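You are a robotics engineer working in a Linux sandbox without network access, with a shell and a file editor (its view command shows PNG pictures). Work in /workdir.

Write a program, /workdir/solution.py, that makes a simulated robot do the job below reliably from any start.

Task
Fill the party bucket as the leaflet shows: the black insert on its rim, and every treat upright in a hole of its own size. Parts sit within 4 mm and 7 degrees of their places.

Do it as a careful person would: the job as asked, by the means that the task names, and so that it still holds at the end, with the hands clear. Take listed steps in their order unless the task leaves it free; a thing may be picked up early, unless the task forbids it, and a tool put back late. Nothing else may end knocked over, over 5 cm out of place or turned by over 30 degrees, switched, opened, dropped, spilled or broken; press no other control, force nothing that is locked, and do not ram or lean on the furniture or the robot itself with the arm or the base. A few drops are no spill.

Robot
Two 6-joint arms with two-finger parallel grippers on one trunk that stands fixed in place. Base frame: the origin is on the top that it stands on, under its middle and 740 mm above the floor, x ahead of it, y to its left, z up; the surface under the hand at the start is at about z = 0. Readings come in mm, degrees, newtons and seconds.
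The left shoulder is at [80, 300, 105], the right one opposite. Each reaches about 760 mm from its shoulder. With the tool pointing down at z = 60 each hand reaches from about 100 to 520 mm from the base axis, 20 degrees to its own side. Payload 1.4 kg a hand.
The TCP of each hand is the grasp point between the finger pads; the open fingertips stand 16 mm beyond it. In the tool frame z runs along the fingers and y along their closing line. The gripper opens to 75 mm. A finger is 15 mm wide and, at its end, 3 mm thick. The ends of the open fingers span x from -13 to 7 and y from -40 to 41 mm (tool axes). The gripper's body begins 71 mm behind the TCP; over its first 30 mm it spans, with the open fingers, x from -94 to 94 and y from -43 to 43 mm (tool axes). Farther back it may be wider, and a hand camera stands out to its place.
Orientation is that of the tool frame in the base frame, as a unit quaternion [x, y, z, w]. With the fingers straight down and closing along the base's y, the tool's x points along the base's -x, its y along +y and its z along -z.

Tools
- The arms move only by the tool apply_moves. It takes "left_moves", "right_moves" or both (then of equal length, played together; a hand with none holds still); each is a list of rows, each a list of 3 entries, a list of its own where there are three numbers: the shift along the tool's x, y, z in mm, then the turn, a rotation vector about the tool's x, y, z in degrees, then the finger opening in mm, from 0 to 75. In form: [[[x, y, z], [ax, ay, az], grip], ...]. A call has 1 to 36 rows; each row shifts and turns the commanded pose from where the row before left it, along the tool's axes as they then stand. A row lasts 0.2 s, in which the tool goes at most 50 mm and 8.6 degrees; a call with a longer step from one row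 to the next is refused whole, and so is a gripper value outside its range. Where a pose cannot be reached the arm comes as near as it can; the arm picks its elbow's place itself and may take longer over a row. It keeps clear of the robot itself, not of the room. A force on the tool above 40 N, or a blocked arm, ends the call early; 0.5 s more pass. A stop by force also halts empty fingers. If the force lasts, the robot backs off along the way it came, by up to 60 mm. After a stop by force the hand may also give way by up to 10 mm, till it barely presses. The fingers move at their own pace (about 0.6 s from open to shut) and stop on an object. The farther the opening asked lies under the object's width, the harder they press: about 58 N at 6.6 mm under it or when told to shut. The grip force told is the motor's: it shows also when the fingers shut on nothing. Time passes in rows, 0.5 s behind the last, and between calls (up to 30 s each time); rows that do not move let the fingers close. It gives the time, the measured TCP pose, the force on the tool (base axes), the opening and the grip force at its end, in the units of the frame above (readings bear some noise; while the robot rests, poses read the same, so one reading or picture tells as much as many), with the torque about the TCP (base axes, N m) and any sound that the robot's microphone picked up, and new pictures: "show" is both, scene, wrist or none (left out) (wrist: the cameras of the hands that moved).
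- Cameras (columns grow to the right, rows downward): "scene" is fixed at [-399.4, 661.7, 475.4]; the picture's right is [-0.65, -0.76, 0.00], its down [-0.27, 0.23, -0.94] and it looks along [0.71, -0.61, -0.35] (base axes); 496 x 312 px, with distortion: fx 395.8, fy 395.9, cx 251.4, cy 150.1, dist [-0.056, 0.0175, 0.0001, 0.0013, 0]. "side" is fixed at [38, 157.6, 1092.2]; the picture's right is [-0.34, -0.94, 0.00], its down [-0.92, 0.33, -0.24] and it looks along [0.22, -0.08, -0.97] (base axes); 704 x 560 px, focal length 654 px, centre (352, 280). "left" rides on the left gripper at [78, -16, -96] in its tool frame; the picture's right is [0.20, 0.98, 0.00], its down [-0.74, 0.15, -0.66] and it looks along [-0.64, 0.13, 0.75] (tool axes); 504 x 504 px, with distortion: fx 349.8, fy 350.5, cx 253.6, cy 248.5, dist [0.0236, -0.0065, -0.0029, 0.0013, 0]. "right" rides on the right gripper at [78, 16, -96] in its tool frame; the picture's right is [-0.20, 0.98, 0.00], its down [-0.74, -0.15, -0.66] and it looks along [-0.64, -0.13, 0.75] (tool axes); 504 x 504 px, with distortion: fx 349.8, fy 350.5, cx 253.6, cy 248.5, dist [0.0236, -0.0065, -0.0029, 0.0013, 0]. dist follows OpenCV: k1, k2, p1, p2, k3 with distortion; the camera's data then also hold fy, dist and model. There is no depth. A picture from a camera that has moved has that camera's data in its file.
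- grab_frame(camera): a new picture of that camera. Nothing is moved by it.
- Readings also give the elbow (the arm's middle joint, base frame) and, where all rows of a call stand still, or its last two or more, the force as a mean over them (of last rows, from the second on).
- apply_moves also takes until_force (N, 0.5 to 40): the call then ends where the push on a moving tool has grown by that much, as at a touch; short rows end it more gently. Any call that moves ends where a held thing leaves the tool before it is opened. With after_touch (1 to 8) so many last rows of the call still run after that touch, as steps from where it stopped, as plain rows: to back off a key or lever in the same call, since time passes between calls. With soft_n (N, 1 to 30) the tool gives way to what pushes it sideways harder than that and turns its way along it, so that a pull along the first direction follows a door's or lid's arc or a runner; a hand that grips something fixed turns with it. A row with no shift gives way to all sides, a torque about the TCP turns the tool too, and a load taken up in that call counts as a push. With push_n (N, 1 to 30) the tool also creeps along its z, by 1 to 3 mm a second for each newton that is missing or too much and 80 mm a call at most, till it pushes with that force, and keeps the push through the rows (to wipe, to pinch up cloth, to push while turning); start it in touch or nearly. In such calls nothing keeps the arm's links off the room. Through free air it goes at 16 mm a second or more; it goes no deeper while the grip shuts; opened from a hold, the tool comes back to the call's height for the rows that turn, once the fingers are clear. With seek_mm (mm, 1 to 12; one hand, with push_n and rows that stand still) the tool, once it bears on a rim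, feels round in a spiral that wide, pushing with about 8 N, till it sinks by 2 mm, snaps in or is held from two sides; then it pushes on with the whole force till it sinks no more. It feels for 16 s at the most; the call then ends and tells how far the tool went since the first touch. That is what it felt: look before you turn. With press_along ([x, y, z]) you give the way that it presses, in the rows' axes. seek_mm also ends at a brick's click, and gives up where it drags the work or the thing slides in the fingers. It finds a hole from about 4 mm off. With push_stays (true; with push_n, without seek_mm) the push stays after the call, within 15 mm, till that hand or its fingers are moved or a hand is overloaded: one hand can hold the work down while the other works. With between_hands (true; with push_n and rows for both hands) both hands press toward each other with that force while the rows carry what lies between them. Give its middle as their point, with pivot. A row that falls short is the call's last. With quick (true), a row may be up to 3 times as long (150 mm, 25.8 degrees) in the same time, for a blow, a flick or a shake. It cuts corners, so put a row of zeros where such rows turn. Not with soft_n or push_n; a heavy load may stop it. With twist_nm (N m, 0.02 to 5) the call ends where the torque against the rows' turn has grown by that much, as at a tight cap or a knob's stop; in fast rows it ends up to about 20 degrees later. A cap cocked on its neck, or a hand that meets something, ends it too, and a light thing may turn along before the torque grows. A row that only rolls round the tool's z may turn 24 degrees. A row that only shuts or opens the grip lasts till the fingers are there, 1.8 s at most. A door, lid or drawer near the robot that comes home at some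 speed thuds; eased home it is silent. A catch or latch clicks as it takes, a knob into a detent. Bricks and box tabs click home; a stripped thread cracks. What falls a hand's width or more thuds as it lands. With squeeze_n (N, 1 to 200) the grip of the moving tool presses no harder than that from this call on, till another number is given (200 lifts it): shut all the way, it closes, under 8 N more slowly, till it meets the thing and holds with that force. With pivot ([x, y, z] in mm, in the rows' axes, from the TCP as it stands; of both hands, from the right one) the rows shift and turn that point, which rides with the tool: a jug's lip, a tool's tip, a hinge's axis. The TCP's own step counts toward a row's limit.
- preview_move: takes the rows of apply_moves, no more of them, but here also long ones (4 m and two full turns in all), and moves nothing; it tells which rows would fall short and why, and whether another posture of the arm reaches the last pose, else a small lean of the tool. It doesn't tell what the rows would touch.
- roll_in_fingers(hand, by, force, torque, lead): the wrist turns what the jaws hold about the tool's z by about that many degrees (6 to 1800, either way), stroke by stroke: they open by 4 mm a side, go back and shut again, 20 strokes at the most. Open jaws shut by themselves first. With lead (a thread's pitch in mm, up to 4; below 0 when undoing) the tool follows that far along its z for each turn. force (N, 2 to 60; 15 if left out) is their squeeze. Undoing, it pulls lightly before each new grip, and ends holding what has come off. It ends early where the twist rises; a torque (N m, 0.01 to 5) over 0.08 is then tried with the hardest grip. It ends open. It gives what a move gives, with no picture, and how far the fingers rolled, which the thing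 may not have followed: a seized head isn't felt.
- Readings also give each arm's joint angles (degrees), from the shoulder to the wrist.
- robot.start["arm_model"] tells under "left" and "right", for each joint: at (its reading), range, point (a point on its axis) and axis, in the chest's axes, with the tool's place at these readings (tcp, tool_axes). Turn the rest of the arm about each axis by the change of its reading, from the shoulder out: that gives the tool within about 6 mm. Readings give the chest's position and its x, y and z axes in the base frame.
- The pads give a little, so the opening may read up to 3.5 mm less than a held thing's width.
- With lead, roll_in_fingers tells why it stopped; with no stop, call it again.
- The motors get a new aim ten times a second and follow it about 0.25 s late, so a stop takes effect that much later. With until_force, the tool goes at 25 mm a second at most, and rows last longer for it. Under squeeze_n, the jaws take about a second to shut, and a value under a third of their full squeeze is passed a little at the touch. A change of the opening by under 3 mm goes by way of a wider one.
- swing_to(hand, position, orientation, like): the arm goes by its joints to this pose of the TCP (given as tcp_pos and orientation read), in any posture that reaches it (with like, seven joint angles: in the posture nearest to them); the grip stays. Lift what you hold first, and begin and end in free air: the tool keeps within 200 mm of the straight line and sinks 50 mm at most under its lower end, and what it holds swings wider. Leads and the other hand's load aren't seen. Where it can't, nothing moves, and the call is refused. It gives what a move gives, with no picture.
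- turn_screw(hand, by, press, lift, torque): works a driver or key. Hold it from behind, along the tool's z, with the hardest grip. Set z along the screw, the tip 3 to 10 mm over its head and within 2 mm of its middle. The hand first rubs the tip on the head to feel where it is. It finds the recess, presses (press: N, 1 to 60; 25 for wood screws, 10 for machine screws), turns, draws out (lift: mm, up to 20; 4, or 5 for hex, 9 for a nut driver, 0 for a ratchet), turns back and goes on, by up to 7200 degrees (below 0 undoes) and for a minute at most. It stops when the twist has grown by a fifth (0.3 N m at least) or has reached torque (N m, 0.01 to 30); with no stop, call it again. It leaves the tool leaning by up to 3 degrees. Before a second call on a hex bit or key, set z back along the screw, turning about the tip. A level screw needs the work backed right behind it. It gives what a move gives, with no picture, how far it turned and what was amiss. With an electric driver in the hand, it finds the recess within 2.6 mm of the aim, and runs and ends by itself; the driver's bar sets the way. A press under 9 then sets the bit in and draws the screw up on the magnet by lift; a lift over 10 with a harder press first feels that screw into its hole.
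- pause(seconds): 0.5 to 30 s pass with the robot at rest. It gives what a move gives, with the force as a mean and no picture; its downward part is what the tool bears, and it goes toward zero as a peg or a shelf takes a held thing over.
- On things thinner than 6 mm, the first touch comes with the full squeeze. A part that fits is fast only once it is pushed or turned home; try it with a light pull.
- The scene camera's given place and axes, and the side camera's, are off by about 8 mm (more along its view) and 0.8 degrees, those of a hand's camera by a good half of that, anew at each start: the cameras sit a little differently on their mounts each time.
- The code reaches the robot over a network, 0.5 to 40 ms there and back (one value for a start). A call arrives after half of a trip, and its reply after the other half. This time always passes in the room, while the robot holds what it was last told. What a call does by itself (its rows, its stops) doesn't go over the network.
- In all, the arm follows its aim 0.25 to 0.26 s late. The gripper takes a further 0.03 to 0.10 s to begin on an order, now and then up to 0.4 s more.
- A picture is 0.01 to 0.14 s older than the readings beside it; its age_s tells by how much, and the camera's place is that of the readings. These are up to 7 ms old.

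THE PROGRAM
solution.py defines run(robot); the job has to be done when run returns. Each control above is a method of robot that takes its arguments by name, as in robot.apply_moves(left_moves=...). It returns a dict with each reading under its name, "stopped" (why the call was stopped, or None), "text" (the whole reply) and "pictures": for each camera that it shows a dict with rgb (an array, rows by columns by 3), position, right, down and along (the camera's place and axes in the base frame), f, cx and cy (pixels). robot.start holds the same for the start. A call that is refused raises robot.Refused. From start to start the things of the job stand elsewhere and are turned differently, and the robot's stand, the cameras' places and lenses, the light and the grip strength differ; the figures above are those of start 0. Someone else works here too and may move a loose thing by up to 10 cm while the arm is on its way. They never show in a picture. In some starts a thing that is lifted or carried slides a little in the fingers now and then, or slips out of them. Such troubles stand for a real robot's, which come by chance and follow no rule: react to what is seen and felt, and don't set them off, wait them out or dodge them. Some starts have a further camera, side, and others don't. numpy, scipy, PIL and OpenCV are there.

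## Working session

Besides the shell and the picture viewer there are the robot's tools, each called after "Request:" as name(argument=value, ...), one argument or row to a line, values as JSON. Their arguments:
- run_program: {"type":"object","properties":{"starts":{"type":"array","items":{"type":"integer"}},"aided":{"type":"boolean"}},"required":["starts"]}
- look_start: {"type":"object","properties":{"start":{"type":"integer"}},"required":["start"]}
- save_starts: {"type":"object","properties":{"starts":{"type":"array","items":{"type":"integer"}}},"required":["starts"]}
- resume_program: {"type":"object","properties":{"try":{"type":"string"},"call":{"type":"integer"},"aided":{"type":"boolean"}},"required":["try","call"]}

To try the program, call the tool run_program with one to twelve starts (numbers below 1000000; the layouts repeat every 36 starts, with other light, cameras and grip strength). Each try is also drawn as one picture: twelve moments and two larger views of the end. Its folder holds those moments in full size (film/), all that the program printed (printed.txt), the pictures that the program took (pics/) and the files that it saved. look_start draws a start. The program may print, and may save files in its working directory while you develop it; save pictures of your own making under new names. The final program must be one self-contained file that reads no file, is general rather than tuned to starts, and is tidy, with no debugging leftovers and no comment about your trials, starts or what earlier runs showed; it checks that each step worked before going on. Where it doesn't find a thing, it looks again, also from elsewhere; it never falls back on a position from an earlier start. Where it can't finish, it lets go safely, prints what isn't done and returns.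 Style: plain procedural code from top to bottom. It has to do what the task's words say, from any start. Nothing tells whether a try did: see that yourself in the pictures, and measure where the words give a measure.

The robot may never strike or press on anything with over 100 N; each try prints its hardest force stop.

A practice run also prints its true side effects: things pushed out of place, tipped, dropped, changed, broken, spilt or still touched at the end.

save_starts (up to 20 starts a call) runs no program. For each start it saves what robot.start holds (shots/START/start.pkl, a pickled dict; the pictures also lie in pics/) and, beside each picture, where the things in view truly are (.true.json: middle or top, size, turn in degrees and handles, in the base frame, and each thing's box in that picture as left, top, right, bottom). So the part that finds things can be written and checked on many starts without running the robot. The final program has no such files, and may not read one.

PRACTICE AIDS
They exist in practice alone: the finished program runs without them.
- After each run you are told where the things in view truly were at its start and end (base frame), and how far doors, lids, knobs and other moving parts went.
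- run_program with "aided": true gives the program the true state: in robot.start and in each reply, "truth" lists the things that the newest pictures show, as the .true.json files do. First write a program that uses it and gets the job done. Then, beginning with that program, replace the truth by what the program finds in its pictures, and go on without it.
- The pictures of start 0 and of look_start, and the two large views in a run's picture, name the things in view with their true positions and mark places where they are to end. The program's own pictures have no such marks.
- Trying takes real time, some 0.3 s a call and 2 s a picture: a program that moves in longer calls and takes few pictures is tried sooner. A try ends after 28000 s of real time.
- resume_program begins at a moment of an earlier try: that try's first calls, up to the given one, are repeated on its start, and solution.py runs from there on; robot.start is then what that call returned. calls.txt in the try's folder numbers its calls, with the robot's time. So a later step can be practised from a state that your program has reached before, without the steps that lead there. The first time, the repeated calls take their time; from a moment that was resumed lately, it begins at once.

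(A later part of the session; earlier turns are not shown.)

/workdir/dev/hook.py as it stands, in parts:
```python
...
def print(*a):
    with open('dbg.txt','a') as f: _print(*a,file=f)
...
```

```bash
cd /workdir/dev && python3 - <<'EOF'
import numpy as np
D={288:[310,128,309,127,-137,351,83,268,171,353,168,266,85,308,65,247,129,371,126,311,189,338,126,280,126,311,158,309,100],
290:[320,122,319,122,-117,373,94,346,175,265,150,292,68,260,103,338,63,378,141,300,181,345,129,310,148,326,96,292,111],
294:[304,140,303,141,-141,350,178,341,94,265,188,257,102,242,147,365,135,310,203,297,79,300,113,276,142,333,138,308,170],
297:[330,144,329,145,-100,318,85,388,135,270,155,339,203,380,180,293,195,278,109,364,94,314,167,345,121,352,160,303,129],
301:[307,115,306,114,-175,246,109,366,119,301,174,312,54,267,67,354,75,259,154,346,162,330,95,324,135,289,94,285,135],
304:[303,144,302,144,-93,242,147,362,141,298,84,305,204,256,103,343,98,260,191,348,185,323,121,284,167,282,123,322,163],
307:[313,183,312,184,-132,353,229,357,143,268,225,272,140,315,123,374,187,251,181,309,246,313,214,340,186,285,183,315,155],
313:[329,156,327,156,-135,370,113,284,198,369,198,285,113,389,156,328,94,327,218,265,156,355,157,325,184,327,129,300,155],
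316:[277,131,276,131,-149,224,100,307,80,327,161,246,182,261,70,336,115,216,146,291,191,270,105,302,124,249,137,283,159],
320:[263,127,264,126,-162,320,144,245,182,282,69,207,107,235,70,208,154,291,181,319,98,277,150,289,113,237,137,250,100],
323:[265,123,264,124,-174,258,184,271,64,324,131,205,117,226,75,313,85,216,163,303,172,242,140,286,108,281,145,247,101],
306:[293,-174,293,-174,-125,342,-208,244,-139,259,-223,328,-125,304,-235,283,-113,355,-164,232,-185,320,-169,290,-147,298,-201,267,-179]}
for s,d in D.items():
    b,c,yaw=complex(*d[:2]),complex(*d[2:4]),d[4]; p=np.array(d[5:]).reshape(3,4,2)@(1,1j); o=[]
    for q,r,a in zip(p,(60,62,29),(0,45,45)):
        h=c+r*np.exp(1j*np.radians(yaw+a+90*np.arange(4))); e=abs(q[:,None]-h); assert len(set(e.argmin(1)))==4; o.append(e.min(1).max().round(1))
    print(s,'insert',round(abs(b-c),1),'sweet/bubble/lollipop worst',*o)
EOF
cd /workdir; cmp solution.py runs/031_start306/solution.py && cmp solution.py runs/030_start285/solution.py && echo same; grep -niE "trial|debug|earlier run|start [0-9]|truth|open\(|imwrite|TODO:" solution.py; grep -n "print(" solution.py
```

```text
288 insert 1.4 sweet/bubble/lollipop worst 1.4 1.2 2.2
290 insert 1.0 sweet/bubble/lollipop worst 0.9 0.2 2.5
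294 insert 1.4 sweet/bubble/lollipop worst 1.4 0.8 2.7
297 insert 1.4 sweet/bubble/lollipop worst 1.2 0.9 2.4
301 insert 1.4 sweet/bubble/lollipop worst 0.8 1.0 2.8
304 insert 1.0 sweet/bubble/lollipop worst 0.9 1.1 2.2
307 insert 1.4 sweet/bubble/lollipop worst 1.0 0.9 2.7
313 insert 2.0 sweet/bubble/lollipop worst 0.8 1.0 2.2
316 insert 1.0 sweet/bubble/lollipop worst 1.0 1.0 2.4
320 insert 1.4 sweet/bubble/lollipop worst 1.2 1.2 2.5
323 insert 1.4 sweet/bubble/lollipop worst 1.0 1.3 2.3
306 insert 0.0 sweet/bubble/lollipop worst 0.6 1.2 2.6
same
1703:    elif todo:  # in the leaflet's order; a stray treat comes first, unless it has to wait till there is room
1730:        print(f"Trouble: {trouble}.")
1753:        print("Not in place: " + ", ".join(f"{count} x {kind}" for kind, count in undone.items()) + ".")
1755:        print("The insert is on the rim and every treat stands in its hole.")
```

View /workdir/runs/031_start307/film.png

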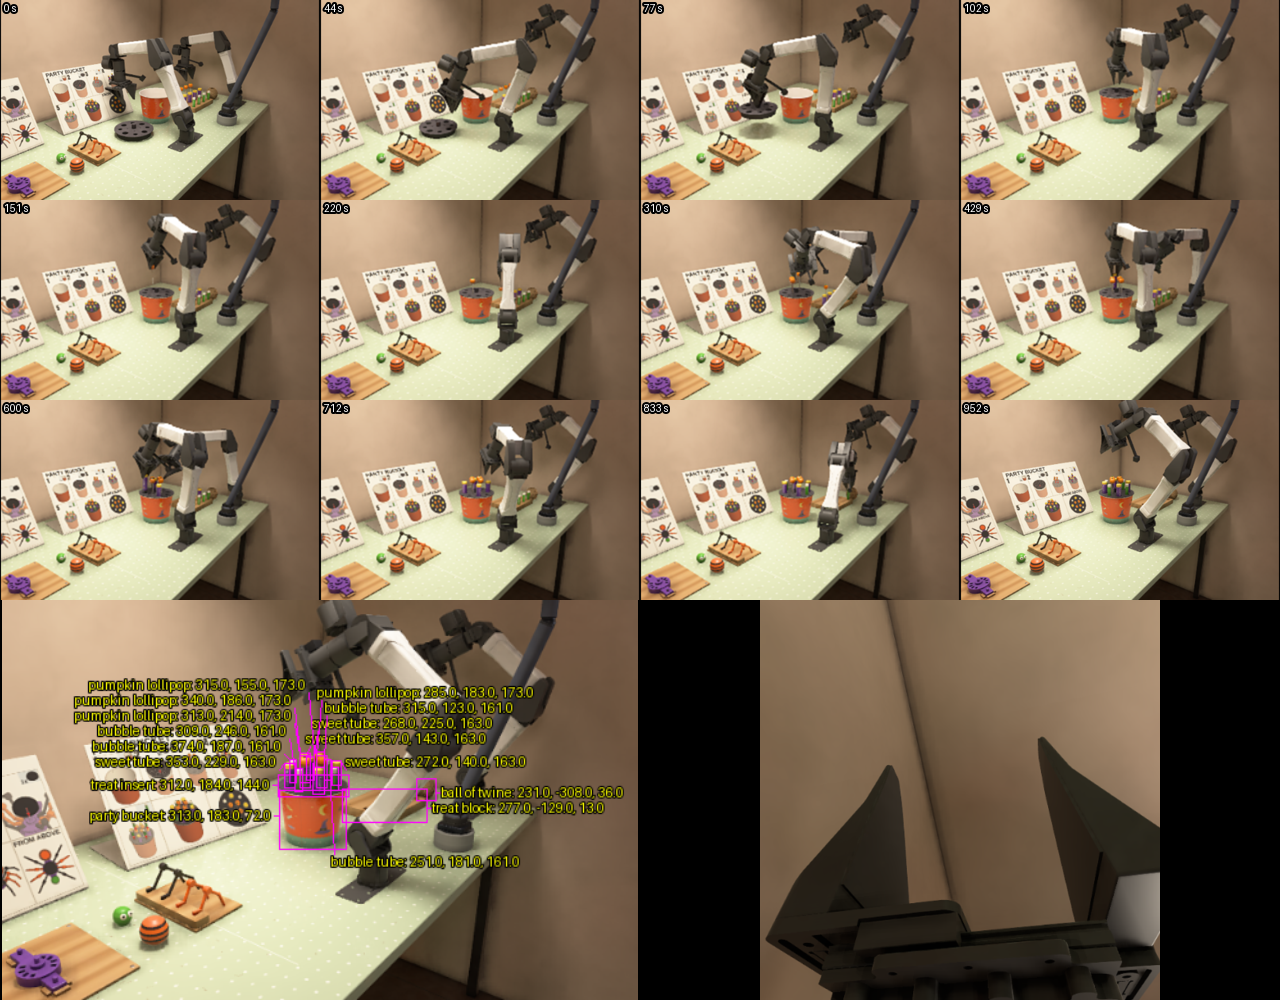

